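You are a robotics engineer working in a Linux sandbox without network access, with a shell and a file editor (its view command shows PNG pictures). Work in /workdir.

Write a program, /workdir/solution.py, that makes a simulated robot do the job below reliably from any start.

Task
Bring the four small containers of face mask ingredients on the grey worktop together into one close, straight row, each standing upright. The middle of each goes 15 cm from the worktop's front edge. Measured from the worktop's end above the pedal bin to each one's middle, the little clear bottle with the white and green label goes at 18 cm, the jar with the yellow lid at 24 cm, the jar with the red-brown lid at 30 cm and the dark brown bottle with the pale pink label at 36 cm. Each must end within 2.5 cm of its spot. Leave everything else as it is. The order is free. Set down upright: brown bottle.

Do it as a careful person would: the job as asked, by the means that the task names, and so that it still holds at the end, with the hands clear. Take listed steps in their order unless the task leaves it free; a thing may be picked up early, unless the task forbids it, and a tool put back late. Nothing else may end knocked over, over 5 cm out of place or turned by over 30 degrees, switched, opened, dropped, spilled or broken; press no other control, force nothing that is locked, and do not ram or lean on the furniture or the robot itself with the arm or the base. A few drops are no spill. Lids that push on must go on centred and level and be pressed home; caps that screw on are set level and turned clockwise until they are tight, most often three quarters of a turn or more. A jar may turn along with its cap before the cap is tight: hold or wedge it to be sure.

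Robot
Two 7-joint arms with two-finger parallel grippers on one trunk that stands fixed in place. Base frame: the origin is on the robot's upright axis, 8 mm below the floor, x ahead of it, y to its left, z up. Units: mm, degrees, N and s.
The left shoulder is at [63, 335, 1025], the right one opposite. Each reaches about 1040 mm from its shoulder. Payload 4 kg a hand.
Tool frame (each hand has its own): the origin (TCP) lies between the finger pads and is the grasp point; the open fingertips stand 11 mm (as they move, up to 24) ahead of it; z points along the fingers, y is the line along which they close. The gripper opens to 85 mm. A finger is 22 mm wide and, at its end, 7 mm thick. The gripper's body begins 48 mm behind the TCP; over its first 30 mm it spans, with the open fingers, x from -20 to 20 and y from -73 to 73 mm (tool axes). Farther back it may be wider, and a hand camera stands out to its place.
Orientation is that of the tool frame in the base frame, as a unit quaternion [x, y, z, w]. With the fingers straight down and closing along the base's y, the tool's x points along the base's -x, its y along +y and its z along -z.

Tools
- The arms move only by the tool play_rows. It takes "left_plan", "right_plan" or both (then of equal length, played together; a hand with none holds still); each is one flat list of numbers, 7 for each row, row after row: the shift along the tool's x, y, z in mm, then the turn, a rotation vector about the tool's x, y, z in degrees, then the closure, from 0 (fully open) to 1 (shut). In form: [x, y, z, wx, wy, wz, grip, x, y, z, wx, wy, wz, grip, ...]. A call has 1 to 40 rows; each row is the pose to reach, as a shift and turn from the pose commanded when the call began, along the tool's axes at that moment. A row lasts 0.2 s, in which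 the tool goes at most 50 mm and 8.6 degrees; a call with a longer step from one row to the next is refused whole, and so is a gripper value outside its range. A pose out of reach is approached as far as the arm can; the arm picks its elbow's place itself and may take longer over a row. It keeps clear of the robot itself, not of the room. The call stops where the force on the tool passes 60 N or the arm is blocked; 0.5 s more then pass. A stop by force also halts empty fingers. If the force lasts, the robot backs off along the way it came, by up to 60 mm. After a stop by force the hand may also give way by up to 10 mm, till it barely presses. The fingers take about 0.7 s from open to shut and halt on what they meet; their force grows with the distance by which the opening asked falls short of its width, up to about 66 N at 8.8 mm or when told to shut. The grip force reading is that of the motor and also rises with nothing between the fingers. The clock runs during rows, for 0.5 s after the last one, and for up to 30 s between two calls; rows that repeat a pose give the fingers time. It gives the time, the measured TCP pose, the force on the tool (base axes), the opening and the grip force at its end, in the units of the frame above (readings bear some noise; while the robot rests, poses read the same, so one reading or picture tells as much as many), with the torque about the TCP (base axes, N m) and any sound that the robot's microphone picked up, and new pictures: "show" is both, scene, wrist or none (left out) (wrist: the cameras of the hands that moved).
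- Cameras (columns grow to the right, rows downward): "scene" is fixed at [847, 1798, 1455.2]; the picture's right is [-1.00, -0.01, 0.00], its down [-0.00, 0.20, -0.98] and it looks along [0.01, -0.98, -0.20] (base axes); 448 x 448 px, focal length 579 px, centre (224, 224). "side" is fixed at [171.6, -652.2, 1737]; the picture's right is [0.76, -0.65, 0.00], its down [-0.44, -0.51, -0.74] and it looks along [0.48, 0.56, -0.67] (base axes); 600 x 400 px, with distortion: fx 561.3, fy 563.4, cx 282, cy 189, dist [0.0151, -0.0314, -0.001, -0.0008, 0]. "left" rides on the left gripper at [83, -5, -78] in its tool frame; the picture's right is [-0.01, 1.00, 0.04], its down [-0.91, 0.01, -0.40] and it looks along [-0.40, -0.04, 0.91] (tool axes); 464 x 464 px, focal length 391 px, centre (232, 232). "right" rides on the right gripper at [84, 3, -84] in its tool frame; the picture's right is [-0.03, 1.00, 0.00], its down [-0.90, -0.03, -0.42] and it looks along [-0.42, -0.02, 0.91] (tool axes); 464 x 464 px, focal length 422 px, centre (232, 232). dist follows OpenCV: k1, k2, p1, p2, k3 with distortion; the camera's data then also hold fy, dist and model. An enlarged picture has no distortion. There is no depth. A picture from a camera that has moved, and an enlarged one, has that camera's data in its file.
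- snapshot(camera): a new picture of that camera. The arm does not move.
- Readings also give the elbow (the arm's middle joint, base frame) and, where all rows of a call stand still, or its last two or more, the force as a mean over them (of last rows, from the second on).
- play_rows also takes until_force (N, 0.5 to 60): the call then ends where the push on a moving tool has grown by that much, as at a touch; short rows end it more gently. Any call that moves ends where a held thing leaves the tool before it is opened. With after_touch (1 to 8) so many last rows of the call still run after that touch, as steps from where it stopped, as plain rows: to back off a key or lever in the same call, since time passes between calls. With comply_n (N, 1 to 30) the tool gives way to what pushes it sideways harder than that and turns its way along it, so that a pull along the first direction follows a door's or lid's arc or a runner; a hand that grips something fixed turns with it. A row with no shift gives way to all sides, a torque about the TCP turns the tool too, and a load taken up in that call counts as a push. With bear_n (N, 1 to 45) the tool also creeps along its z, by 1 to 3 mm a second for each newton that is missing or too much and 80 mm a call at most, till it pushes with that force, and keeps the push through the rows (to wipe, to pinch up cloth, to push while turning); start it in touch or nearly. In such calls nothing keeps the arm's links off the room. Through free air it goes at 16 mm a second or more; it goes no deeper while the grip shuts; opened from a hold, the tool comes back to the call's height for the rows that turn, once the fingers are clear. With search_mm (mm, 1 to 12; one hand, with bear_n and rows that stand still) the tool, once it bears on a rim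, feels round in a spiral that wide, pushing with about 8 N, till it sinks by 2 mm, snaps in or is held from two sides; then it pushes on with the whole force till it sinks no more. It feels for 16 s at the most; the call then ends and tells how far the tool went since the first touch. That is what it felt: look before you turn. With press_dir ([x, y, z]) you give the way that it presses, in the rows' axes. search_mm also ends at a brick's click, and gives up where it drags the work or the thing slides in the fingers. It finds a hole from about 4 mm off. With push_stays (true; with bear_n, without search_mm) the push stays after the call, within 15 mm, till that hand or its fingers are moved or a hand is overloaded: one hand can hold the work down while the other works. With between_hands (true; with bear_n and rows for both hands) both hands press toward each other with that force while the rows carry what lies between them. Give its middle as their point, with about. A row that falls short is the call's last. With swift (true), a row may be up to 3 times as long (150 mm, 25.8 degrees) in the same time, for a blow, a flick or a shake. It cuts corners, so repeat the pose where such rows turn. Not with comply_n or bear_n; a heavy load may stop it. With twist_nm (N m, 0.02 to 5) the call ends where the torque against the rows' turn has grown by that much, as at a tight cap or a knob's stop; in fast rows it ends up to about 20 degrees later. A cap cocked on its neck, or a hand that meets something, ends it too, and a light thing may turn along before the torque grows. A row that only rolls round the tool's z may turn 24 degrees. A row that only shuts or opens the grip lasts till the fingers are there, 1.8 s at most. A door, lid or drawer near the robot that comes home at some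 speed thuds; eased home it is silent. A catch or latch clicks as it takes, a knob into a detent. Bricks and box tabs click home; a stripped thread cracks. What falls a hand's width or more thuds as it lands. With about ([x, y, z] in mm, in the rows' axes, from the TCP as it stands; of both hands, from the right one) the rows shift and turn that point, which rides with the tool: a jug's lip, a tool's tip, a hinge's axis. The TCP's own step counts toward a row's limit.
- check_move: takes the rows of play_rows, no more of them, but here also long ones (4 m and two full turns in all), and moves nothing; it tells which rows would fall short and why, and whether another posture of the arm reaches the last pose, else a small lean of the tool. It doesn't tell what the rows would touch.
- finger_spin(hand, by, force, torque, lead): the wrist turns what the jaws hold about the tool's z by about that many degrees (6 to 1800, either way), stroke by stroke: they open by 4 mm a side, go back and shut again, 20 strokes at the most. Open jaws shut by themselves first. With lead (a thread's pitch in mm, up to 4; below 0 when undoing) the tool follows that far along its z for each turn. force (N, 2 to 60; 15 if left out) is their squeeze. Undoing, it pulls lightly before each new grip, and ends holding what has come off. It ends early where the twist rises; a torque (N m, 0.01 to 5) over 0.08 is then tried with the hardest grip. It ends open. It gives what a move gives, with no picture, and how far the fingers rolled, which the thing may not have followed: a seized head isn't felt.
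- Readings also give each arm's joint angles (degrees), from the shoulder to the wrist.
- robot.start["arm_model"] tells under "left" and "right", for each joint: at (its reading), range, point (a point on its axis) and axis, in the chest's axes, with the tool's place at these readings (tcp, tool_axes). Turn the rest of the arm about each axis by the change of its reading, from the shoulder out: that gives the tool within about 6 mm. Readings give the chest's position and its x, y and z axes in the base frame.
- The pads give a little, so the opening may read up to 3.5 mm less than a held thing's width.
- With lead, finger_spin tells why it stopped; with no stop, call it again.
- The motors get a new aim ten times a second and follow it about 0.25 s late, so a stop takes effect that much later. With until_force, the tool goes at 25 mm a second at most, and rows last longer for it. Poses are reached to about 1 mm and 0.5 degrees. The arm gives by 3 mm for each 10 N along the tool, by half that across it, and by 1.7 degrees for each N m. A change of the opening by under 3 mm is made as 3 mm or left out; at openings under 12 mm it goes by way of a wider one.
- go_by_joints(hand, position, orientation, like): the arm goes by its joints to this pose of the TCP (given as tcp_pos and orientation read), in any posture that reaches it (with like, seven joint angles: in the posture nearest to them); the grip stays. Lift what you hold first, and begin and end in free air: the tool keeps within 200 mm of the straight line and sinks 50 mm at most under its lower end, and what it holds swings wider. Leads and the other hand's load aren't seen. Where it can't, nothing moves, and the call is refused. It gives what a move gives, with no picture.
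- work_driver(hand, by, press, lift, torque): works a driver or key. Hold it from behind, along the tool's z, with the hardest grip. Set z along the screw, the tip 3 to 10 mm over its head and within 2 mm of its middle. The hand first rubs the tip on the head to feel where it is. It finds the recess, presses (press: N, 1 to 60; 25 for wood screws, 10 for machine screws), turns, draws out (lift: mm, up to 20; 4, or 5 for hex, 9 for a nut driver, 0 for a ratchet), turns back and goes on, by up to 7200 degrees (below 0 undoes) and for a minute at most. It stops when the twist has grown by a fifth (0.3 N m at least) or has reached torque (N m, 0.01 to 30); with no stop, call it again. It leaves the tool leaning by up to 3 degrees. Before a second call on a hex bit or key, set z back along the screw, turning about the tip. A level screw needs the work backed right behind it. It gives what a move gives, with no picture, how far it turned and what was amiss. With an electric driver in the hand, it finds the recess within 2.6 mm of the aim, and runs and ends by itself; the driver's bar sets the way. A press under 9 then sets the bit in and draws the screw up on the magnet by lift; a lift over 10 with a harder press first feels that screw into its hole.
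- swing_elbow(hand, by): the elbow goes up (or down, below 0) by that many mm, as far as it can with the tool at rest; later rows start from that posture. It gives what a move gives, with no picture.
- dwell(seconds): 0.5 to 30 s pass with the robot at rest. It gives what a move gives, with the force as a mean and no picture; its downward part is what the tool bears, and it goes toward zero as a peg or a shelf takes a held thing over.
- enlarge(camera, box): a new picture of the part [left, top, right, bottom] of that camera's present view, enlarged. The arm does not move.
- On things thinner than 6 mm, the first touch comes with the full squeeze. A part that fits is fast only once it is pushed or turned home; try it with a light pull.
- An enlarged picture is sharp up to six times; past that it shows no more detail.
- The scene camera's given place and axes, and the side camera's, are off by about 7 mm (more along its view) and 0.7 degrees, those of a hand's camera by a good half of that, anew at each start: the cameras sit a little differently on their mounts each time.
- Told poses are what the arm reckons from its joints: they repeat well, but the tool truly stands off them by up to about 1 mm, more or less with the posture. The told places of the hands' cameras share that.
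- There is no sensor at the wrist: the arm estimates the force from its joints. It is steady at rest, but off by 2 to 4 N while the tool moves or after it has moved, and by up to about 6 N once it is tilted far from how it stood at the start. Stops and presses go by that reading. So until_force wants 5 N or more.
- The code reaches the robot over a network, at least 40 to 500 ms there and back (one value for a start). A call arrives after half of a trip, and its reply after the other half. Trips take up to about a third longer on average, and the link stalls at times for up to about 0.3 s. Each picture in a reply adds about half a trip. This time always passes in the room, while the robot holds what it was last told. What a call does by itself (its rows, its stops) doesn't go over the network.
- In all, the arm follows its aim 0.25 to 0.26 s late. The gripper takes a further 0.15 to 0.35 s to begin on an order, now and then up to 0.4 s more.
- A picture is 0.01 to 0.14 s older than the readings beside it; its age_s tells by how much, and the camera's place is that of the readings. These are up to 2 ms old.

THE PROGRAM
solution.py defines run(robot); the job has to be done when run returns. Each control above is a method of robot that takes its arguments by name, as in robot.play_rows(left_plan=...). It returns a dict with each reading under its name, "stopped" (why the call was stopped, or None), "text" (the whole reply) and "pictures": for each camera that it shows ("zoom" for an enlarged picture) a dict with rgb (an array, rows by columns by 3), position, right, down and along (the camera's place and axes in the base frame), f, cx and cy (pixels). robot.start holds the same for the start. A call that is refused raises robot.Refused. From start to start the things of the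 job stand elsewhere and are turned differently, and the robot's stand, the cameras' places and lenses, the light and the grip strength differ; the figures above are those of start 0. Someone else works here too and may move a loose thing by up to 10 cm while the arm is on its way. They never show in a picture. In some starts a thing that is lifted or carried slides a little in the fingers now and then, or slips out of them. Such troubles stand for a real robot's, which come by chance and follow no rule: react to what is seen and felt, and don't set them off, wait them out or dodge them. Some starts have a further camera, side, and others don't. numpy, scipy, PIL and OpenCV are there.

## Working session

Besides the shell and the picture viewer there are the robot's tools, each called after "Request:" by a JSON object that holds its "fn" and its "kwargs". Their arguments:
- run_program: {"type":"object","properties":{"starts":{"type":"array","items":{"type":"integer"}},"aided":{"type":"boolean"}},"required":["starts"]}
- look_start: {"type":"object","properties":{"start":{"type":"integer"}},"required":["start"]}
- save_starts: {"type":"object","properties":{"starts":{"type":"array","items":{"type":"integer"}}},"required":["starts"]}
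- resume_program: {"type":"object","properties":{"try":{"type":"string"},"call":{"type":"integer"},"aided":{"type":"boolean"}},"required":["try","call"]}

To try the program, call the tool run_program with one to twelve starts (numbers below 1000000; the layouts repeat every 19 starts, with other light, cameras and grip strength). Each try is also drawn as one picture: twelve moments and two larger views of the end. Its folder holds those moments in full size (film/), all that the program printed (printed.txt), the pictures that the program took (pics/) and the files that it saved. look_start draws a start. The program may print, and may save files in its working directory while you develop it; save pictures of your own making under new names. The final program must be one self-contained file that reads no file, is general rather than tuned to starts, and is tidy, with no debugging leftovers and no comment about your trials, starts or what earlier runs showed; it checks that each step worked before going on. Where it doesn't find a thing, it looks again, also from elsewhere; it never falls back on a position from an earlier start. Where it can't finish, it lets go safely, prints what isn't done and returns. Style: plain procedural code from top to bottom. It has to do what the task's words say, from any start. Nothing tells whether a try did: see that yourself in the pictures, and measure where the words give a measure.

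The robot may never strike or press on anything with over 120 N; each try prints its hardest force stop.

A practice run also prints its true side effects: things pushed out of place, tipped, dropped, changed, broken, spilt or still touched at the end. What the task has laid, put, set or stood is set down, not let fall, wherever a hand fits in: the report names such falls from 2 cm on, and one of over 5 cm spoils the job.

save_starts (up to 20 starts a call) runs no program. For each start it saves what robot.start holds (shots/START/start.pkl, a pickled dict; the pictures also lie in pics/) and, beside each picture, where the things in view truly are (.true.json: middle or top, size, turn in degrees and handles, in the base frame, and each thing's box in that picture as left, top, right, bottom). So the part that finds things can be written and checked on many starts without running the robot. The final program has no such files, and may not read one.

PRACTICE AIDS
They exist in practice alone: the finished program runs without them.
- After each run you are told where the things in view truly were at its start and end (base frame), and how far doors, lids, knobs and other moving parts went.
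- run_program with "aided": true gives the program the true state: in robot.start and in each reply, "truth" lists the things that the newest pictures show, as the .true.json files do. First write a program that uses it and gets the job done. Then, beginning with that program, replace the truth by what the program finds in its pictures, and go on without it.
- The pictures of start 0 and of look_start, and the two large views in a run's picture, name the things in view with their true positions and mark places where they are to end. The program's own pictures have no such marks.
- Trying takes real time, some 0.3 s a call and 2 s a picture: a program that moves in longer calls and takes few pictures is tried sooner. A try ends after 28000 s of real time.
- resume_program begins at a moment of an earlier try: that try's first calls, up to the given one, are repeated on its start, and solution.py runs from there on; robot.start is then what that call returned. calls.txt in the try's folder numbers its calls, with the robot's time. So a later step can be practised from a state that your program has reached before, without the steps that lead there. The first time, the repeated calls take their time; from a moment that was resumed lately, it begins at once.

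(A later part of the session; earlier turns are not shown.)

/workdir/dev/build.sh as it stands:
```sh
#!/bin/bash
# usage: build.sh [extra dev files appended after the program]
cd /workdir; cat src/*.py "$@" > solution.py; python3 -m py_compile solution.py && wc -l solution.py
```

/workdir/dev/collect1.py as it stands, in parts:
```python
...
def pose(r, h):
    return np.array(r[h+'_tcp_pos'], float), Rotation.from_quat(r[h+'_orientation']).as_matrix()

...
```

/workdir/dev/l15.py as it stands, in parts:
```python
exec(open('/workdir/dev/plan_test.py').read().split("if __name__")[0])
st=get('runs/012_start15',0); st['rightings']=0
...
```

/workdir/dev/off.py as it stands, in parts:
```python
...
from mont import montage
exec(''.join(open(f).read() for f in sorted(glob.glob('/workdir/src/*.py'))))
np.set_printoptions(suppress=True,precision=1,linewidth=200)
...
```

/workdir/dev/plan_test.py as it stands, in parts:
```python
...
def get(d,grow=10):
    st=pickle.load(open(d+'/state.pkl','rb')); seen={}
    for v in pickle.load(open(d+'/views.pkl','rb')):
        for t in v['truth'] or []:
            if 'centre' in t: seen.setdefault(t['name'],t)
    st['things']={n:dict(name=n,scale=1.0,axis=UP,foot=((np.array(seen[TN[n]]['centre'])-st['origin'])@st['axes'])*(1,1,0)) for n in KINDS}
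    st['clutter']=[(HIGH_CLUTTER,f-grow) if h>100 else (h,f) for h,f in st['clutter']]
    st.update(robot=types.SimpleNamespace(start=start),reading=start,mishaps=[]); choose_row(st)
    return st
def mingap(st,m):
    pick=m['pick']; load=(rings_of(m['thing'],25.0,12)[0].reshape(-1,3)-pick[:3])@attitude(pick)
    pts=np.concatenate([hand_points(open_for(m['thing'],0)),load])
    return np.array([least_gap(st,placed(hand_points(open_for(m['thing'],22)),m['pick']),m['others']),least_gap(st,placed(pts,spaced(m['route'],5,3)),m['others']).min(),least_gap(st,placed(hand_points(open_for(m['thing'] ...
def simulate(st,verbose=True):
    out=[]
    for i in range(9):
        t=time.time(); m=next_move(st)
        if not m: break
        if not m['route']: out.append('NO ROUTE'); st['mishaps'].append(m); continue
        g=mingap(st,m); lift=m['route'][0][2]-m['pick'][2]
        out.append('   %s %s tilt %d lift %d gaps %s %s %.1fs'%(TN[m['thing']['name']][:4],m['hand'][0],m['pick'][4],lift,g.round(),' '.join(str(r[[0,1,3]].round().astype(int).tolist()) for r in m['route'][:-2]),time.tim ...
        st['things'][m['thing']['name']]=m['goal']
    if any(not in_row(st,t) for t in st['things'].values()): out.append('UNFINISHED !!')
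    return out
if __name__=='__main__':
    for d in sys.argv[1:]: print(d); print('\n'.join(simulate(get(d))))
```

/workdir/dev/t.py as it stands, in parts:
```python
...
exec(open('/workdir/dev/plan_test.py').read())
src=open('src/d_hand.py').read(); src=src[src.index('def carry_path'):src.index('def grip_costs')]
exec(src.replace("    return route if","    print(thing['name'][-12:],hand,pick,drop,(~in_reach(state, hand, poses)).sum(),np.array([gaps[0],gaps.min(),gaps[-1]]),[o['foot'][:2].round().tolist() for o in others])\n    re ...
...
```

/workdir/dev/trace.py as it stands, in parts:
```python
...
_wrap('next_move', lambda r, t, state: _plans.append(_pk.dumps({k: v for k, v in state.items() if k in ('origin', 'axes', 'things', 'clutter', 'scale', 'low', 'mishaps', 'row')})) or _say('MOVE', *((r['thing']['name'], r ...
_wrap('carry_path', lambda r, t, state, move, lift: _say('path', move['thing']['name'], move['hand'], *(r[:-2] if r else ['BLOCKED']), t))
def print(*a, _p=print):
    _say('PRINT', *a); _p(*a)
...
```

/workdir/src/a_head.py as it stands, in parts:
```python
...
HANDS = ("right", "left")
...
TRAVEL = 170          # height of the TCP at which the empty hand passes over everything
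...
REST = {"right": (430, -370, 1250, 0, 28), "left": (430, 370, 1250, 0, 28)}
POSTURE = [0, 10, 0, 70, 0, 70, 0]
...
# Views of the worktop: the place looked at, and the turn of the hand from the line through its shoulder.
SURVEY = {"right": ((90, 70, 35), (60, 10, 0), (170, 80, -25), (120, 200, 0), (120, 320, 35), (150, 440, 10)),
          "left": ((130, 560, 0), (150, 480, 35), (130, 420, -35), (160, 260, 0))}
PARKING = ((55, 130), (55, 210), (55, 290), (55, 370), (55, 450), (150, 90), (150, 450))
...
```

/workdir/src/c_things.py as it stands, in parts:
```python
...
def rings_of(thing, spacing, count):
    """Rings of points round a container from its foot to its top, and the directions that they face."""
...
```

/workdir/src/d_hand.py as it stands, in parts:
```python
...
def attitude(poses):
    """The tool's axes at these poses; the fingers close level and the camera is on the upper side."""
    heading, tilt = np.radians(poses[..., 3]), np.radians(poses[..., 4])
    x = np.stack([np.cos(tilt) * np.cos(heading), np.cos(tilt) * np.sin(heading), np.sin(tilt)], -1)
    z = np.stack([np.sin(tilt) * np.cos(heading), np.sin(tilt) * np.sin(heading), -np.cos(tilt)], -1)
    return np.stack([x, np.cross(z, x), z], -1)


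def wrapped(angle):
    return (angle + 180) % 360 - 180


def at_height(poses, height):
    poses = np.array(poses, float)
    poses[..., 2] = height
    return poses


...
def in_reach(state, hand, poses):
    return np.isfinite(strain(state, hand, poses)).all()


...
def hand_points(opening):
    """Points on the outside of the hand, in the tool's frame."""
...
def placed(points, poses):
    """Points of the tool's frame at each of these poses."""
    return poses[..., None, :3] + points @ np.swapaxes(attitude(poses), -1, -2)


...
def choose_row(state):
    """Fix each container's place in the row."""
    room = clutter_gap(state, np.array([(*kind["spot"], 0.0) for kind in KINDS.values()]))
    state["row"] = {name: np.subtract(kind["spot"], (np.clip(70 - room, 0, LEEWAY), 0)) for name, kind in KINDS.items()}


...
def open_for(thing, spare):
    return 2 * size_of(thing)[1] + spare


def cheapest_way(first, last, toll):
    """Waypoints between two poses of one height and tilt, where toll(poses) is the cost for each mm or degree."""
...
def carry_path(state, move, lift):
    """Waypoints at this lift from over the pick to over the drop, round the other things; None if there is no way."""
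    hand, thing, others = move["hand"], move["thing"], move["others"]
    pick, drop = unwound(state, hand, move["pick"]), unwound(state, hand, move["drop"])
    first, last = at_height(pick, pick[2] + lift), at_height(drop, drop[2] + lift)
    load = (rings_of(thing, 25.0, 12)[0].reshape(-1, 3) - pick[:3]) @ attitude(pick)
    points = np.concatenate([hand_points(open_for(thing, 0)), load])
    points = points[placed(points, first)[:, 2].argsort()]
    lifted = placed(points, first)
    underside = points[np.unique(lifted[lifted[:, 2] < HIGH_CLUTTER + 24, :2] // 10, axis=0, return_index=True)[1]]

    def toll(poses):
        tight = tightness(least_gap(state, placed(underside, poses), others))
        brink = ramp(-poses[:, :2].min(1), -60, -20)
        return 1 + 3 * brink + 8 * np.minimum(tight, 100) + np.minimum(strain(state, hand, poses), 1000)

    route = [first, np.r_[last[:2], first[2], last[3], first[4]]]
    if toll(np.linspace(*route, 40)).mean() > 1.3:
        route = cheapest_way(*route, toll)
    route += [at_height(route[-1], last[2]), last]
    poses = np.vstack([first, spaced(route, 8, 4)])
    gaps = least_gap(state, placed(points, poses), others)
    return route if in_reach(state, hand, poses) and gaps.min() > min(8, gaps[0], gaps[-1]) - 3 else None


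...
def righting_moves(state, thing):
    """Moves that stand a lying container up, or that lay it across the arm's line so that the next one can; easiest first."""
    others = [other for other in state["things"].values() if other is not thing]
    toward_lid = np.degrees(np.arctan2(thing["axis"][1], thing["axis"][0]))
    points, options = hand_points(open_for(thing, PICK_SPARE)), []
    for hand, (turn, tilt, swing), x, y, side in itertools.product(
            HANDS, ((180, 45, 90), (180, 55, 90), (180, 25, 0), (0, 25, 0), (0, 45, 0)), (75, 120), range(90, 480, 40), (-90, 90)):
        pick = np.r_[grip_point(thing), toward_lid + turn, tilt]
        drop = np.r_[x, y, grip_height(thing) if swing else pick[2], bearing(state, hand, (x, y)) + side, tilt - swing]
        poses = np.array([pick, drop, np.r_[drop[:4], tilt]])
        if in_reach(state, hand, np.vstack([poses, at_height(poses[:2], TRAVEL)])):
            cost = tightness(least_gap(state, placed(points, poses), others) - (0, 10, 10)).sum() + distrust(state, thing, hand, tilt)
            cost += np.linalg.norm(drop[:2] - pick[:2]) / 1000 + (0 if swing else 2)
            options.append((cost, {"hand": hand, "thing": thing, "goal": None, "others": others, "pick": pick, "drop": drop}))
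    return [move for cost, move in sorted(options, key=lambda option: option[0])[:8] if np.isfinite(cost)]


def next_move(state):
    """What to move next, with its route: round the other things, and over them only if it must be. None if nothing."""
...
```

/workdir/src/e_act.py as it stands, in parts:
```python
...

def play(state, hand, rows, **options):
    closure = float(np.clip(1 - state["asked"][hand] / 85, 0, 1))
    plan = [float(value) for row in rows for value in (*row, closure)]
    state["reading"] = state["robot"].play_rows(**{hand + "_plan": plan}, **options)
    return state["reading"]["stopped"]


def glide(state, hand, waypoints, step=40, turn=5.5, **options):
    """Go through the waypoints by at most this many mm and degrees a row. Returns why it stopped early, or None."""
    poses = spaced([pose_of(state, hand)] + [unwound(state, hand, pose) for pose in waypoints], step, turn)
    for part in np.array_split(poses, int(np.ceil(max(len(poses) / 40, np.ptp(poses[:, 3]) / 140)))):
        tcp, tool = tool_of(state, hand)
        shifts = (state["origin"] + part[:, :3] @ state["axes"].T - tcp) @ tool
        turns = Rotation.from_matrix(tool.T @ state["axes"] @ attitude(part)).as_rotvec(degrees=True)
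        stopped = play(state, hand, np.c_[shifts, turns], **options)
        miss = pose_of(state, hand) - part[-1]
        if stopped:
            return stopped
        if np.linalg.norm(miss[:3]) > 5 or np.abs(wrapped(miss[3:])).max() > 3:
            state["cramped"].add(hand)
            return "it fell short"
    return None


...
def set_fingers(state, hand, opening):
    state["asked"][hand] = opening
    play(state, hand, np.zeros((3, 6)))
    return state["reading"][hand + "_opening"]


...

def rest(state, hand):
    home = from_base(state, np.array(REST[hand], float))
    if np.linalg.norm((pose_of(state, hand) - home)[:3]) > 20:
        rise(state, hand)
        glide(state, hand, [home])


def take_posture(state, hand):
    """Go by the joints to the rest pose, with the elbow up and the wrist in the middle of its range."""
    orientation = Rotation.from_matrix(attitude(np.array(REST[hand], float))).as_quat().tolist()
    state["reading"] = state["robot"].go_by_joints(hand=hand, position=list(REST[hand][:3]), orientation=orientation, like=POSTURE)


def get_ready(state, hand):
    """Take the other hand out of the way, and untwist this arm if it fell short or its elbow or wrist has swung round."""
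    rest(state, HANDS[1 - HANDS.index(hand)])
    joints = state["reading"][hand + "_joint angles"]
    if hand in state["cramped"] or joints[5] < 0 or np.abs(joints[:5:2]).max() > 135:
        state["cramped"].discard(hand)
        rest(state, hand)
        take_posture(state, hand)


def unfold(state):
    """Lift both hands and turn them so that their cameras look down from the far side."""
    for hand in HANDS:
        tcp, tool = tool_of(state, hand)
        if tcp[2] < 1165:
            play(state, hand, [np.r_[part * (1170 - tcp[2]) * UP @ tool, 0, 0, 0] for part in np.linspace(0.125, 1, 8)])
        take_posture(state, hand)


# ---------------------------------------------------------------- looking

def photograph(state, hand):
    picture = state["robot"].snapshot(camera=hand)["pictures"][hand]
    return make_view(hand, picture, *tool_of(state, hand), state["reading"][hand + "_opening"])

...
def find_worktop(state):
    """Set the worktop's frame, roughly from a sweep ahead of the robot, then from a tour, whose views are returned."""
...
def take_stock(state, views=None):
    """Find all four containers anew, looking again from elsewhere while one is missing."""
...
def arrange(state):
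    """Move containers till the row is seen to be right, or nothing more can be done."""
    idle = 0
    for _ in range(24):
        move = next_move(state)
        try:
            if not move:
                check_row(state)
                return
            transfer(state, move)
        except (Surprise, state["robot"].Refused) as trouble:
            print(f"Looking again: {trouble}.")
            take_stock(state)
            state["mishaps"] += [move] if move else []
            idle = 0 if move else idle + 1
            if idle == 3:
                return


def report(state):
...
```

View /workdir/dev/o.png

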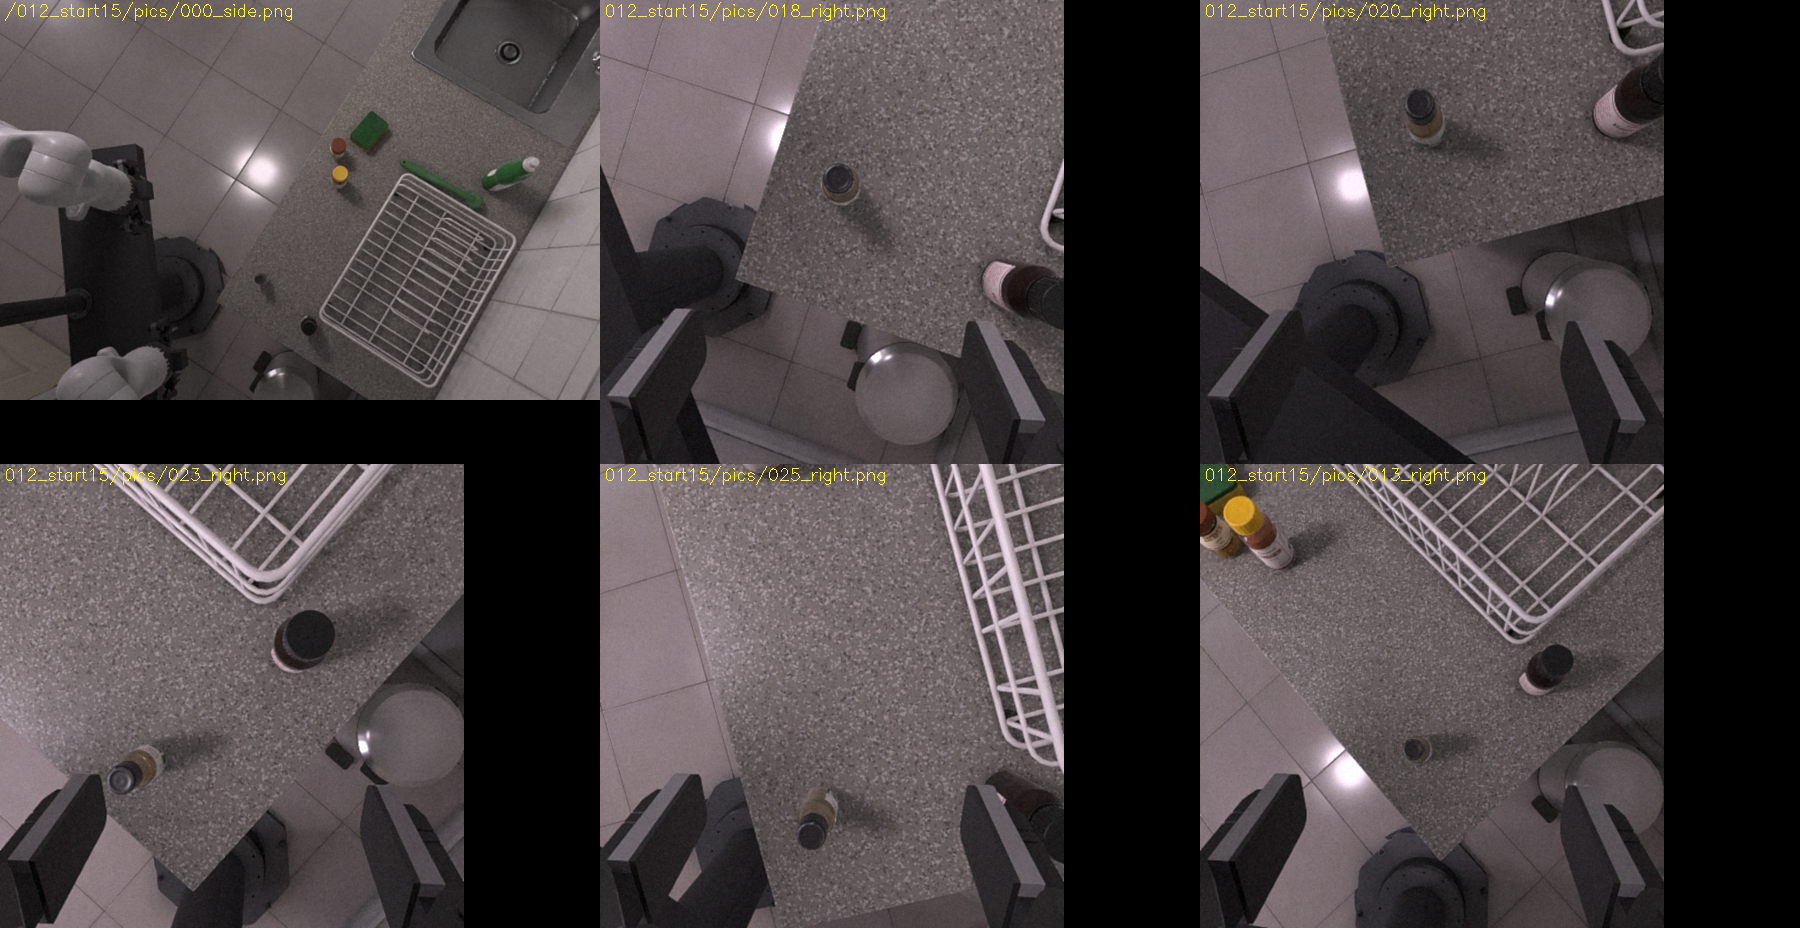

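```bash
cd /workdir && python3 - <<'EOF'
import re
def sub(f,a,b):
    s=open(f).read(); assert s.count(a)==1,(f,a,s.count(a)); open(f,'w').write(s.replace(a,b))
sub('src/a_head.py','''SURVEY = {"right": ((90, 70, 35), (60, 10, 0), (170, 80, -25), (120, 200, 0), (120, 320, 35), (150, 440, 10)),
          "left": ((130, 560, 0), (150, 480, 35), (130, 420, -35), (160, 260, 0))}''',
'''SURVEY = {"right": ((90, 70, 35), (60, 10, 0), (270, 30, 25), (310, 70, -5), (170, 80, -25), (120, 200, 0),
                    (120, 320, 35), (150, 440, 10)),
          "left": ((130, 560, 0), (230, 570, 10), (150, 480, 35), (130, 420, -35), (160, 260, 0))}''')
sub('src/d_hand.py','''    first, last = at_height(pick, pick[2] + lift), at_height(drop, drop[2] + lift)
    load = (rings_of(thing, 25.0, 12)[0].reshape(-1, 3) - pick[:3]) @ attitude(pick)
    points = np.concatenate([hand_points(open_for(thing, 0)), load])
    points = points[placed(points, first)[:, 2].argsort()]
    lifted = placed(points, first)
''','''    first, last = at_height([pick, drop], max(pick[2], drop[2]) + lift)
    route = [np.r_[pose[:4], (pick[4] + drop[4]) / 2] for pose in (first, last)]
    load = (rings_of(thing, 25.0, 12)[0].reshape(-1, 3) - pick[:3]) @ attitude(pick)
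    points = np.concatenate([hand_points(open_for(thing, 0)), load])
    points = points[placed(points, route[0])[:, 2].argsort()]
    lifted = placed(points, route[0])
''')
sub('src/d_hand.py','''    route = [first, np.r_[last[:2], first[2], last[3], first[4]]]
    if toll(np.linspace(*route, 40)).mean() > 1.3:
        route = cheapest_way(*route, toll)
    route += [at_height(route[-1], last[2]), last]
''','''    if toll(np.linspace(*route, 40)).mean() > 1.3:
        route = cheapest_way(*route, toll)
    if pick[4] != drop[4]:
        route = [first, *route, last]
''')
sub('src/d_hand.py','''        if in_reach(state, hand, np.vstack([poses, at_height(poses[:2], TRAVEL)])):
''','''        helps = swing or abs(wrapped(drop[3] - pick[3])) > 25
        if helps and in_reach(state, hand, np.vstack([poses, at_height(poses[:2], TRAVEL)])):
''')
sub('src/e_act.py','''    """Go by the joints to the rest pose, with the elbow up and the wrist in the middle of its range."""
    orientation = Rotation.from_matrix(attitude(np.array(REST[hand], float))).as_quat().tolist()
    state["reading"] = state["robot"].go_by_joints(hand=hand, position=list(REST[hand][:3]), orientation=orientation, like=POSTURE)
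''','''    """Go by the joints to about the rest pose, with the elbow up and the wrist in mid range. Tells if it could."""
    orientation = Rotation.from_matrix(attitude(np.array(REST[hand], float))).as_quat().tolist()
    for shift in ((0, 0, 0), (50, 0, 0), (0, 0, 50), (-40, 0, -30)):
        position = np.add(REST[hand][:3], shift).tolist()
        try:
            state["reading"] = state["robot"].go_by_joints(hand=hand, position=position, orientation=orientation, like=POSTURE)
            return True
        except state["robot"].Refused:
            continue
    return False
''')
sub('src/e_act.py','''        take_posture(state, hand)


# ---------------------------------------------------------------- looking''','''        if not take_posture(state, hand):
            state["cramped"].add(hand)


# ---------------------------------------------------------------- looking''')
EOF
grep -n "found no way\|Refus\|refus" -r runs/01*/printed.txt; grep -n -B12 -A6 "found no way" runs/012_start2/trace.txt | cut -c1-200 | head -60
```

```text
runs/010_start17/printed.txt:2:Not done: the robot refused a move (row 1 steps farther than a row can; nothing moved).
runs/012_start15/printed.txt:2:Looking again: it found no way there; nothing moved.
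```

```bash
cd /workdir && python3 - <<'EOF'
def sub(f,a,b):
    s=open(f).read(); assert s.count(a)==1,(f,a,s.count(a)); open(f,'w').write(s.replace(a,b))
E='src/e_act.py'
sub(E,'''    """Go by the joints to about the rest pose, with the elbow up and the wrist in mid range. Tells if it could."""
''','''    """Go by the joints to about the rest pose, with the elbow up and the wrist in the middle of its range."""
''')
sub(E,'''            return True
        except state["robot"].Refused:
            continue
    return False
''','''            state["cramped"].discard(hand)
            return
        except state["robot"].Refused:
            state["cramped"].add(hand)
''')
sub(E,'''        state["cramped"].discard(hand)
        rest(state, hand)
        if not take_posture(state, hand):
            state["cramped"].add(hand)
''','''        rest(state, hand)
        take_posture(state, hand)
''')
sub(E,'''def play(state, hand, rows, **options):
    closure = float(np.clip(1 - state["asked"][hand] / 85, 0, 1))
    plan = [float(value) for row in rows for value in (*row, closure)]
    state["reading"] = state["robot"].play_rows(**{hand + "_plan": plan}, **options)
''','''def play(state, hand, rows, **options):
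    """Play these rows with the opening last asked for. Returns why they were stopped or refused, or None."""
    closure = float(np.clip(1 - state["asked"][hand] / 85, 0, 1))
    plan = [float(value) for row in rows for value in (*row, closure)]
    try:
        state["reading"] = state["robot"].play_rows(**{hand + "_plan": plan}, **options)
    except state["robot"].Refused as refusal:
        return f"refused: {refusal}"
''')
sub(E,'''len(poses) / 40, np.ptp''','''len(poses) / 32, np.ptp''')
sub(E,'''        stopped = play(state, hand, np.c_[shifts, turns], **options)
''','''        rows = np.c_[shifts, turns]
        lead_in = np.linspace(0, rows[0], int(np.linalg.norm(turns[0]) // 8) + 2)[1:-1]
        stopped = play(state, hand, np.vstack([lead_in, rows]), **options)
''')
sub(E,'''        except (Surprise, state["robot"].Refused) as trouble:''','''        except Surprise as trouble:''')
sub(E,'''    try:
        unfold(state)
        views = find_worktop(state)
        if views:
            take_stock(state, views)
            choose_row(state)
            arrange(state)
        else:
            print("Not done: the worktop's corner was not found.")
        for hand in HANDS:
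            rest(state, hand)
    except robot.Refused as refusal:
        print(f"Not done: the robot refused a move ({refusal}).")
    report(state)''','''    unfold(state)
    views = find_worktop(state)
    if views:
        take_stock(state, views)
        choose_row(state)
        arrange(state)
    else:
        print("Not done: the worktop's corner was not found.")
    for hand in HANDS:
        rest(state, hand)
    report(state)''')
sub(E,'''    play(state, hand, np.zeros((3, 6)))
    return state["reading"][hand + "_opening"]
''','''    play(state, hand, np.zeros((3, 6)))
''')
sub('dev/plan_test.py','mishaps=[])','mishaps=[],rightings=0)')
sub('dev/plan_test.py',"m['route'][:-2]","m['route']")
sub('dev/plan_test.py',"simulate(get(d))","simulate(get(d,10 if d<'runs/008' else 0))")
sub('dev/trace.py',"r[:-2] if r else","r if r else")
EOF
python3 dev/plan_test.py runs/007_start6 runs/012_start16 && python3 - <<'EOF'
exec(open('/workdir/dev/plan_test.py').read().split("if __name__")[0])
st=get('/workdir/runs/012_start16',0)
T=st['things']
for k in (0,1,2):
    st['things']=dict(list(T.items())[:k])
    m=next_move(st); print(k, m and m['thing']['name'])
EOF
bash dev/build.sh dev/trace.py
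```

```text
runs/007_start6
1259 solution.pyTraceback (most recent call last):
  File "<stdin>", line 16, in <module>
  File "<stdin>", line 2, in sub
AssertionError: ('src/e_act.py', '        state["cramped"].discard(hand)\n        rest(state, hand)\n        if not take_posture(state, hand):\n            state["cramped"].add(hand)\n', 0)
Traceback (most recent call last):
  File "/workdir/dev/plan_test.py", line 30, in <module>
    for d in sys.argv[1:]: print(d); print('\n'.join(simulate(get(d))))
                                                     ~~~~~~~~^^^^^^^^
  File "/workdir/dev/plan_test.py", line 21, in simulate
    t=time.time(); m=next_move(st)
                     ~~~~~~~~~^^^^
  File "<string>", line 874, in next_move
KeyError: 'rightings'
```

```bash
cd /workdir && sed -n 68,112p src/e_act.py
```

```text
        glide(state, hand, [np.r_[0.8 * pose[:2] + 0.2 * shoulder(state, hand)[:2], TRAVEL + 50, pose[3], 25]])


def rest(state, hand):
    home = from_base(state, np.array(REST[hand], float))
    if np.linalg.norm((pose_of(state, hand) - home)[:3]) > 20:
        rise(state, hand)
        glide(state, hand, [home])


def take_posture(state, hand):
    """Go by the joints to about the rest pose, with the elbow up and the wrist in the middle of its range."""
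    orientation = Rotation.from_matrix(attitude(np.array(REST[hand], float))).as_quat().tolist()
    for shift in ((0, 0, 0), (50, 0, 0), (0, 0, 50), (-40, 0, -30)):
        position = np.add(REST[hand][:3], shift).tolist()
        try:
            state["reading"] = state["robot"].go_by_joints(hand=hand, position=position, orientation=orientation, like=POSTURE)
            state["cramped"].discard(hand)
            return
        except state["robot"].Refused:
            state["cramped"].add(hand)


def get_ready(state, hand):
    """Take the other hand out of the way, and untwist this arm if it fell short or its elbow or wrist has swung round."""
    rest(state, HANDS[1 - HANDS.index(hand)])
    joints = state["reading"][hand + "_joint angles"]
    if hand in state["cramped"] or joints[5] < 0 or np.abs(joints[:5:2]).max() > 135:
        state["cramped"].discard(hand)
        rest(state, hand)
        take_posture(state, hand)


def unfold(state):
    """Lift both hands and turn them so that their cameras look down from the far side."""
    for hand in HANDS:
        tcp, tool = tool_of(state, hand)
        if tcp[2] < 1165:
            play(state, hand, [np.r_[part * (1170 - tcp[2]) * UP @ tool, 0, 0, 0] for part in np.linspace(0.125, 1, 8)])
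        if not take_posture(state, hand):
            state["cramped"].add(hand)


# ---------------------------------------------------------------- looking
```

```bash
cd /workdir && cat > dev/sub.py <<'EOF'
def sub(f,a,b):
    s=open(f).read(); assert s.count(a)==1,(f,a,s.count(a)); open(f,'w').write(s.replace(a,b))
A,B,C,D,E=['/workdir/src/'+n for n in ('a_head.py','b_views.py','c_things.py','d_hand.py','e_act.py')]
EOF
python3 - <<'EOF'
exec(open('/workdir/dev/sub.py').read())
sub(E,'''        state["cramped"].discard(hand)
        rest(state, hand)
''','''        rest(state, hand)
''')
sub(E,'''        if not take_posture(state, hand):
            state["cramped"].add(hand)
''','''        take_posture(state, hand)
''')
sub(E,'''def play(state, hand, rows, **options):
    closure = float(np.clip(1 - state["asked"][hand] / 85, 0, 1))
    plan = [float(value) for row in rows for value in (*row, closure)]
    state["reading"] = state["robot"].play_rows(**{hand + "_plan": plan}, **options)
''','''def play(state, hand, rows, **options):
    """Play these rows with the opening last asked for. Returns why they were stopped or refused, or None."""
    closure = float(np.clip(1 - state["asked"][hand] / 85, 0, 1))
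    plan = [float(value) for row in rows for value in (*row, closure)]
    try:
        state["reading"] = state["robot"].play_rows(**{hand + "_plan": plan}, **options)
    except state["robot"].Refused as refusal:
        return f"refused: {refusal}"
''')
sub(E,'''len(poses) / 40, np.ptp''','''len(poses) / 32, np.ptp''')
sub(E,'''        stopped = play(state, hand, np.c_[shifts, turns], **options)
''','''        rows = np.c_[shifts, turns]
        lead_in = np.linspace(0, rows[0], int(np.linalg.norm(turns[0]) // 8) + 2)[1:-1]
        stopped = play(state, hand, np.vstack([lead_in, rows]), **options)
''')
sub(E,'''        except (Surprise, state["robot"].Refused) as trouble:''','''        except Surprise as trouble:''')
sub(E,'''    try:
        unfold(state)
        views = find_worktop(state)
        if views:
            take_stock(state, views)
            choose_row(state)
            arrange(state)
        else:
            print("Not done: the worktop's corner was not found.")
        for hand in HANDS:
            rest(state, hand)
    except robot.Refused as refusal:
        print(f"Not done: the robot refused a move ({refusal}).")
    report(state)''','''    unfold(state)
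    views = find_worktop(state)
    if views:
        take_stock(state, views)
        choose_row(state)
        arrange(state)
    else:
        print("Not done: the worktop's corner was not found.")
    for hand in HANDS:
        rest(state, hand)
    report(state)''')
sub(E,'''    play(state, hand, np.zeros((3, 6)))
    return state["reading"][hand + "_opening"]
''','''    play(state, hand, np.zeros((3, 6)))
''')
sub('dev/plan_test.py','mishaps=[])','mishaps=[],rightings=0)')
sub('dev/plan_test.py',"m['route'][:-2]","m['route']")
sub('dev/plan_test.py',"simulate(get(d))","simulate(get(d,10 if d<'runs/008' else 0))")
sub('dev/trace.py',"r[:-2] if r else","r if r else")
EOF
python3 dev/plan_test.py runs/007_start6 runs/012_start16 && python3 - <<'EOF'
exec(open('/workdir/dev/plan_test.py').read().split("if __name__")[0])
st=get('/workdir/runs/012_start16',0)
T=st['things']
for k in (0,1,2):
    st['things']=dict(list(T.items())[:k])
    m=next_move(st); print(k, m and m['thing']['name'])
EOF
bash dev/build.sh dev/trace.py
```

```text
runs/007_start6
   rose r tilt 35 lift 30 gaps [27. 21. 22.] [145, 134, -8] [150, 450, 8] 8.3s
   oil  l tilt 35 lift 30 gaps [99. 25. 23.] [30, 70, -53] [140, 180, -22] 6.8s
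   spic l tilt 40 lift 30 gaps [22. 10. 11.] [204, 528, -60] [102, 510, -45] [90, 435, 0] [90, 420, 0] [138, 240, -52] [140, 240, -52] 6.6s
   turm l tilt 50 lift 30 gaps [41.  7.  8.] [21, 470, -45] [114, 300, -60] [140, 300, -60] 6.3s
   rose l tilt 55 lift 30 gaps [20.  9.  9.] [150, 450, 8] [140, 360, -60] 6.0s
runs/012_start16
   rose r tilt 35 lift 30 gaps [56. 36. 79.] [196, 42, 0] [55, 370, 15] 5.4s
   oil  l tilt 35 lift 30 gaps [99. 43. 31.] [72, 121, -45] [150, 180, -37] 5.3s
   spic l tilt 35 lift 30 gaps [31. 19. 20.] [196, 508, -22] [150, 240, -68] 5.5s
   turm l tilt 30 lift 30 gaps [45. 13. 17.] [61, 522, -45] [174, 405, -45] [150, 300, -75] 5.4s
   rose l tilt 30 lift 30 gaps [80. 19. 20.] [55, 370, -30] [150, 360, -75] 5.2s
0 None
1 jar with the yellow lid
2 jar with the yellow lid
1259 solution.py
```

Request:
{"fn": "run_program", "kwargs": {"starts": [15,3425,5021,8008], "aided": true}}

```text
start 15: the program ran to its end; ended at 279 s after 124 calls; force stops 0; side effects: none; picture: runs/013_start15/film.png
truly, at the start (base frame, mm): oil dropper bottle middle [518.0, -11.0, 951.0], turned -41.0 degrees; right sink unit worktop top [893.0, 62.0, 911.0], turned -131.0 degrees; spice jar middle [761.0, 220.0, 961.0], turned -67.0 degrees; turmeric jar middle [770.0, 300.0, 947.0], turned -41.0 degrees; rose water bottle middle [624.0, -146.0, 962.0], turned -39.0 degrees; lid middle [518.0, -11.0, 985.0], turned -41.0 degrees; lid middle [624.0, -146.0, 1007.0], turned -39.0 degrees
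truly, at the end (base frame, mm): oil dropper bottle middle [619.0, -15.0, 951.0], turned -10.0 degrees; right sink unit worktop top [893.0, 62.0, 911.0], turned -131.0 degrees; spice jar middle [658.0, 32.0, 961.0], turned -157.0 degrees; turmeric jar middle [696.0, 77.0, 947.0], turned -17.0 degrees; rose water bottle middle [737.0, 124.0, 962.0], turned -54.0 degrees
truly, parts that move: left sink unit cupboard door turns from 0 (shut) to 94 (open) degrees: 0 at the start, 0 to 0 on the way, 0 at the end
Done: the jar with the yellow lid stands 1 mm from its spot.
Done: the jar with the red-brown lid stands 1 mm from its spot.
Done: the brown bottle stands 1 mm from its spot.
Done: the clear bottle stands 2 mm from its spot.

start 3425: the program ran to its end; ended at 317 s after 136 calls; force stops 0; side effects: none; picture: runs/013_start3425/film.png
truly, at the start (base frame, mm): oil dropper bottle middle [529.0, -141.0, 957.0], turned -47.0 degrees; right sink unit worktop top [964.0, -60.0, 917.0], turned -137.0 degrees; spice jar middle [906.0, 148.0, 967.0], turned -98.0 degrees; turmeric jar middle [814.0, 139.0, 954.0], turned -47.0 degrees; rose water bottle middle [606.0, -174.0, 969.0], turned 15.0 degrees; lid middle [529.0, -141.0, 992.0], turned -47.0 degrees; lid middle [606.0, -174.0, 1014.0], turned 15.0 degrees; lid middle [814.0, 139.0, 986.0], turned -47.0 degrees
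truly, at the end (base frame, mm): oil dropper bottle middle [684.0, -104.0, 957.0], turned -62.0 degrees; right sink unit worktop top [964.0, -60.0, 917.0], turned -137.0 degrees; spice jar middle [725.0, -64.0, 967.0], turned -79.0 degrees; turmeric jar middle [770.0, -22.0, 954.0], turned -18.0 degrees; rose water bottle middle [815.0, 19.0, 969.0], turned 37.0 degrees; lid middle [684.0, -104.0, 992.0], turned -62.0 degrees
Looking again: the jar with the yellow lid is not where it should be.
Done: the jar with the yellow lid stands 1 mm from its spot.
Done: the jar with the red-brown lid stands 1 mm from its spot.
Done: the brown bottle stands 2 mm from its spot.
Done: the clear bottle stands 1 mm from its spot.

start 5021: the program ran to its end; ended at 274 s after 113 calls; force stops 0; side effects: none; picture: runs/013_start5021/film.png
truly, at the start (base frame, mm): oil dropper bottle middle [529.0, -141.0, 957.0], turned -47.0 degrees; right sink unit worktop top [964.0, -60.0, 917.0], turned -137.0 degrees; spice jar middle [906.0, 148.0, 967.0], turned -98.0 degrees; turmeric jar middle [814.0, 139.0, 954.0], turned -47.0 degrees; rose water bottle middle [606.0, -174.0, 969.0], turned 15.0 degrees; lid middle [529.0, -141.0, 992.0], turned -47.0 degrees; lid middle [606.0, -174.0, 1014.0], turned 15.0 degrees
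truly, at the end (base frame, mm): oil dropper bottle middle [685.0, -103.0, 957.0], turned -10.0 degrees; right sink unit worktop top [964.0, -60.0, 917.0], turned -137.0 degrees; spice jar middle [727.0, -65.0, 967.0], turned -83.0 degrees; turmeric jar middle [770.0, -22.0, 954.0], turned -1.0 degrees; rose water bottle middle [815.0, 17.0, 969.0], turned 38.0 degrees; lid middle [685.0, -103.0, 992.0], turned -10.0 degrees
Done: the jar with the yellow lid stands 1 mm from its spot.
Done: the jar with the red-brown lid stands 1 mm from its spot.
Done: the brown bottle stands 1 mm from its spot.
Done: the clear bottle stands 2 mm from its spot.

start 8008: the program ran to its end; ended at 309 s after 131 calls; force stops 0; side effects: none; picture: runs/013_start8008/film.png
truly, at the start (base frame, mm): oil dropper bottle middle [462.0, -189.0, 941.0], turned -48.0 degrees; right sink unit worktop top [908.0, -109.0, 901.0], turned -138.0 degrees; spice jar middle [720.0, -70.0, 951.0], turned 136.0 degrees; turmeric jar middle [753.0, 85.0, 938.0], turned -48.0 degrees; rose water bottle middle [541.0, -204.0, 953.0], turned -78.0 degrees; lid middle [462.0, -189.0, 976.0], turned -48.0 degrees; lid middle [541.0, -204.0, 998.0], turned -78.0 degrees; lid middle [720.0, -70.0, 996.0], turned 136.0 degrees; lid middle [753.0, 85.0, 970.0], turned -48.0 degrees
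truly, at the end (base frame, mm): oil dropper bottle middle [622.0, -141.0, 941.0], turned -19.0 degrees; right sink unit worktop top [908.0, -109.0, 901.0], turned -138.0 degrees; spice jar middle [665.0, -101.0, 951.0], turned 114.0 degrees; turmeric jar middle [709.0, -64.0, 938.0], turned 19.0 degrees; rose water bottle middle [754.0, -21.0, 953.0], turned -25.0 degrees; lid middle [622.0, -141.0, 976.0], turned -19.0 degrees; lid middle [665.0, -101.0, 996.0], turned 114.0 degrees
Done: the jar with the yellow lid stands 9 mm from its spot.
Done: the jar with the red-brown lid stands 7 mm from its spot.
Done: the brown bottle stands 9 mm from its spot.
Done: the clear bottle stands 7 mm from its spot.
```

```bash
cd /workdir && grep -n -B22 -A4 "PRINT Looking" runs/013_start3425/trace.txt | cut -c1-210; grep -n "found\|MOVE" runs/013_start3425/trace.txt runs/013_start15/trace.txt | cut -c1-200; python3 dev/clut.py runs/013_start*; ls runs/013_start15
```

```text
96-path jar with the yellow lid left [119.  515.5  98.   60.   60. ] [ 66. 435.  98.  60.  60.] [ 66. 270.  98.  60.  60.] [150. 240.  98.  75.  60.] 0.4
97-MOVE jar with the yellow lid left [119.  515.5  68.   60.   60. ] [150. 240.  68.  75.  60.] 4.2
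98-  t 187. r 15  [ 172.7 -187.2  333.    46.8   28. ] open 85.1 0. F [-0.5  1.6 -1.2] J [-106.   21. -128.   83.   26.   82.  -16.] 
99-  t 190.3 l 12  [ 28.1 329.5 286.5  25.9  31.2] open 84.8 0.1 F [0.1 0.4 0.8] J [ 16.  34. -12.  39.   8.  76.  -3.] 
100-  photo 28 oil[72, 42, 40]/0 spi[119, 515, 50]/0 tur[150, 299, 37]/0 ros[150, 360, 52]/0
101-  t 193.9 l 11  [119.2 516.  170.9  60.   59.9] open 84.8 0.1 F [-1.2  0.3  2. ] J [ 31.  51.  22.  49.  28.  34. -54.] 
102-  photo 29 oil[72, 42, 40]/0 spi[119, 515, 50]/0 tur[150, 299, 37]/0 ros[150, 360, 52]/0 dis[381, 611, 20]/0 dis[417, 276, 63]/0
103-confirm True jar with the yellow lid [-0.5 -0.5  0. ] 0.92 [1.   0.   0.8  0.82]
104-  t 196.1 l 3  [119.  516.  170.5  60.1  59.9] open 64.8 0.1 F [-1.2  0.3  2.4] J [ 31.  51.  22.  49.  28.  34. -54.] 
105-  t 201.5 l 23 {'until_force': 10} [119.1 515.   67.8  60.   59.7] open 64.8 0. F [-0.9  0.3  1. ] J [ 35.  57.  31.  59.  29.  21. -65.] 
106-  photo 30 oil[72, 42, 40]/0 spi[119, 515, 50]/0 tur[150, 299, 37]/0 ros[150, 360, 52]/0 dis[381, 611, 20]/0 dis[417, 276, 63]/0
107-confirm True jar with the yellow lid [0.5 0.5 0. ] 0.84 [1.   0.   0.83 0.74]
108-  t 204.5 l 3  [119.2 514.9  67.8  59.9  60.3] open 41.9 42.5 F [-1.3  0.   1.2] J [ 36.  57.  32.  60.  29.  20. -66.] 
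109-  t 207.6 l 9  [118.7 515.4  97.4  60.   59.9] open 38.4 22.2 F [-1.3 -0.3 -1.3] J [ 34.  55.  29.  57.  29.  24. -62.] 
110-  t 212.2 l 19  [ 65.8 355.5  98.7  60.1  59.7] open 38.4 21.1 F [-0.5  0.4 -1.2] J [ 62.  47.  47.  84.  33.  19. -80.] 
111-  t 216.8 l 19  [150.  241.   97.4  74.9  60.4] open 38.4 21.7 F [-1.7  0.   0.8] J [ 63.  64.  44.  43.  21.  63. -82.] 
112-  photo 31 oil[72, 42, 40]/0 spi[149, 238, 53]/1 tur[150, 299, 37]/0 ros[150, 360, 52]/0 dis[417, 276, 63]/0 dis[381, 611, 20]/0
113-  t 219.3 l 16 {'until_force': 8} [150.4 240.5  94.9  74.8  60.4] open 38.4 22.2 F [-1.8 -0.7  1.1] J [ 63.  64.  44.  43.  21.  63. -82.] stopped in row 7 (left hand): the force on the tool changed by as m
114-  t 221.2 l 3  [150.4 240.5  94.9  74.8  60.4] open 57.6 0.1 F [-1.5 -0.7  1.1] J [ 63.  64.  44.  43.  21.  63. -82.] 
115-  t 223.4 l 7  [150.6 241.3 169.5  74.8  60.3] open 57.6 0.2 F [-0.2 -0.1  1.4] J [ 60.  61.  43.  33.  20.  72. -75.] 
116-  photo 32 oil[72, 42, 40]/0 spi[149, 238, 50]/0 tur[150, 299, 37]/0 ros[150, 360, 52]/0 dis[417, 276, 63]/0
117-confirm False jar with the yellow lid [-30.8 275.8   0. ] 0.84 [1.   0.   0.83 0.74]
118:PRINT Looking again: the jar with the yellow lid is not where it should be.
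119-  t 226.6 l 10  [ 51.  500.9 224.7  36.3  39.9] open 85.1 0. F [-1.1 -0.6  0. ] J [  6.  45. -14.  35.  13.  60.  -4.] 
120-  photo 33 oil[72, 42, 40]/0 spi[149, 238, 50]/0 tur[150, 299, 37]/0 ros[150, 360, 52]/0 dis[381, 611, 20]/0
121-  t 228.8 l 5  [134.7 480.9 206.4  43.8  48.9] open 85.1 0. F [-0.6 -0.3  0.8] J [ 18.  50.  -4.  35.  20.  49. -22.] 
122-  photo 34 oil[72, 42, 40]/0 spi[149, 238, 50]/0 tur[150, 299, 37]/0 ros[150, 360, 52]/0 dis[381, 611, 20]/0 dis[417, 276, 63]/0
runs/013_start3425/trace.txt:45:found jar with the yellow lid [119.  515.5   0. ] [0. 0. 1.] scale 1. 1. [1.   0.   0.75 0.95] 2.91
runs/013_start3425/trace.txt:46:found jar with the red-brown lid [ 62.  442.5   0. ] [0. 0. 1.] scale 1. 1. [1.   0.   0.72 0.94] 2.91
runs/013_start3425/trace.txt:47:found brown bottle [149.  76.   0.] [0. 0. 1.] scale 1. 1. [0.99 0.   0.62 0.93] 2.91
runs/013_start3425/trace.txt:48:found clear bottle [72. 42.  0.] [0. 0. 1.] scale 1. 0.85 [0.96 0.   0.55 0.9 ] 2.91
runs/013_start3425/trace.txt:53:MOVE brown bottle left [149.  76.  65.   0.  35.] [150.  360.   65.   22.5  35. ] 4.4
runs/013_start3425/trace.txt:75:MOVE jar with the red-brown lid right [ 62.  442.5  42.   67.5  50. ] [150.  300.   42.   97.5  50. ] 4.3
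runs/013_start3425/trace.txt:97:MOVE jar with the yellow lid left [119.  515.5  68.   60.   60. ] [150. 240.  68.  75.  60.] 4.2
runs/013_start3425/trace.txt:146:found jar with the yellow lid [149.5 239.    0. ] [0. 0. 1.] scale 1. 1. [1.   0.   0.75 0.94] 2.9
runs/013_start3425/trace.txt:147:found jar with the red-brown lid [150. 300.   0.] [0. 0. 1.] scale 0.98 1. [1.   0.   0.73 0.92] 2.9
runs/013_start3425/trace.txt:148:found brown bottle [151.5 361.    0. ] [0. 0. 1.] scale 1. 1. [1.   0.   0.64 0.96] 2.9
runs/013_start3425/trace.txt:149:found clear bottle [72. 42.  0.] [0. 0. 1.] scale 0.98 0.84 [0.96 0.   0.54 0.91] 2.9
runs/013_start3425/trace.txt:151:MOVE clear bottle right [72.  42.  41.4 97.5 30. ] [150.  180.   41.4  82.5  30. ] 3.9
runs/013_start3425/trace.txt:170:MOVE none 0.06
runs/013_start15/trace.txt:43:found jar with the yellow lid [107. 450.   0.] [0. 0. 1.] scale 1. 1. [1.   0.   0.72 0.93] 3.
runs/013_start15/trace.txt:44:found jar with the red-brown lid [ 62. 517.   0.] [0. 0. 1.] scale 1. 1. [1.   0.   0.66 0.93] 3.
runs/013_start15/trace.txt:45:found brown bottle [241.   82.5   0. ] [0. 0. 1.] scale 1. 1. [1.   0.   0.61 0.97] 3.
runs/013_start15/trace.txt:46:found clear bottle [ 72.  116.5   0. ] [0. 0. 1.] scale 1. 0.77 [0.79 0.   0.52 0.96] 3.
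runs/013_start15/trace.txt:52:MOVE jar with the yellow lid left [107.  450.   68.   82.5  30. ] [ 55.  210.   68.   -7.5  30. ] 5.4
runs/013_start15/trace.txt:75:MOVE brown bottle right [241.   82.5  65.   82.5  35. ] [150.  360.   65.   67.5  35. ] 5.3
runs/013_start15/trace.txt:99:MOVE jar with the red-brown lid left [ 62.  517.   42.   52.5  35. ] [150. 300.  42.  75.  35.] 5.1
runs/013_start15/trace.txt:121:MOVE jar with the yellow lid right [ 55.2 210.   68.   82.5  30. ] [150.  240.   68.   82.5  30. ] 4.9
runs/013_start15/trace.txt:143:MOVE clear bottle right [ 72.  116.5  43.   52.5  30. ] [150.  180.   43.   82.5  30. ] 4.7
runs/013_start15/trace.txt:162:MOVE none 0.06
calls.txt
film
film.png
pics
plans.pkl
printed.txt
solution.py
state.pkl
trace.txt
views.pkl
```

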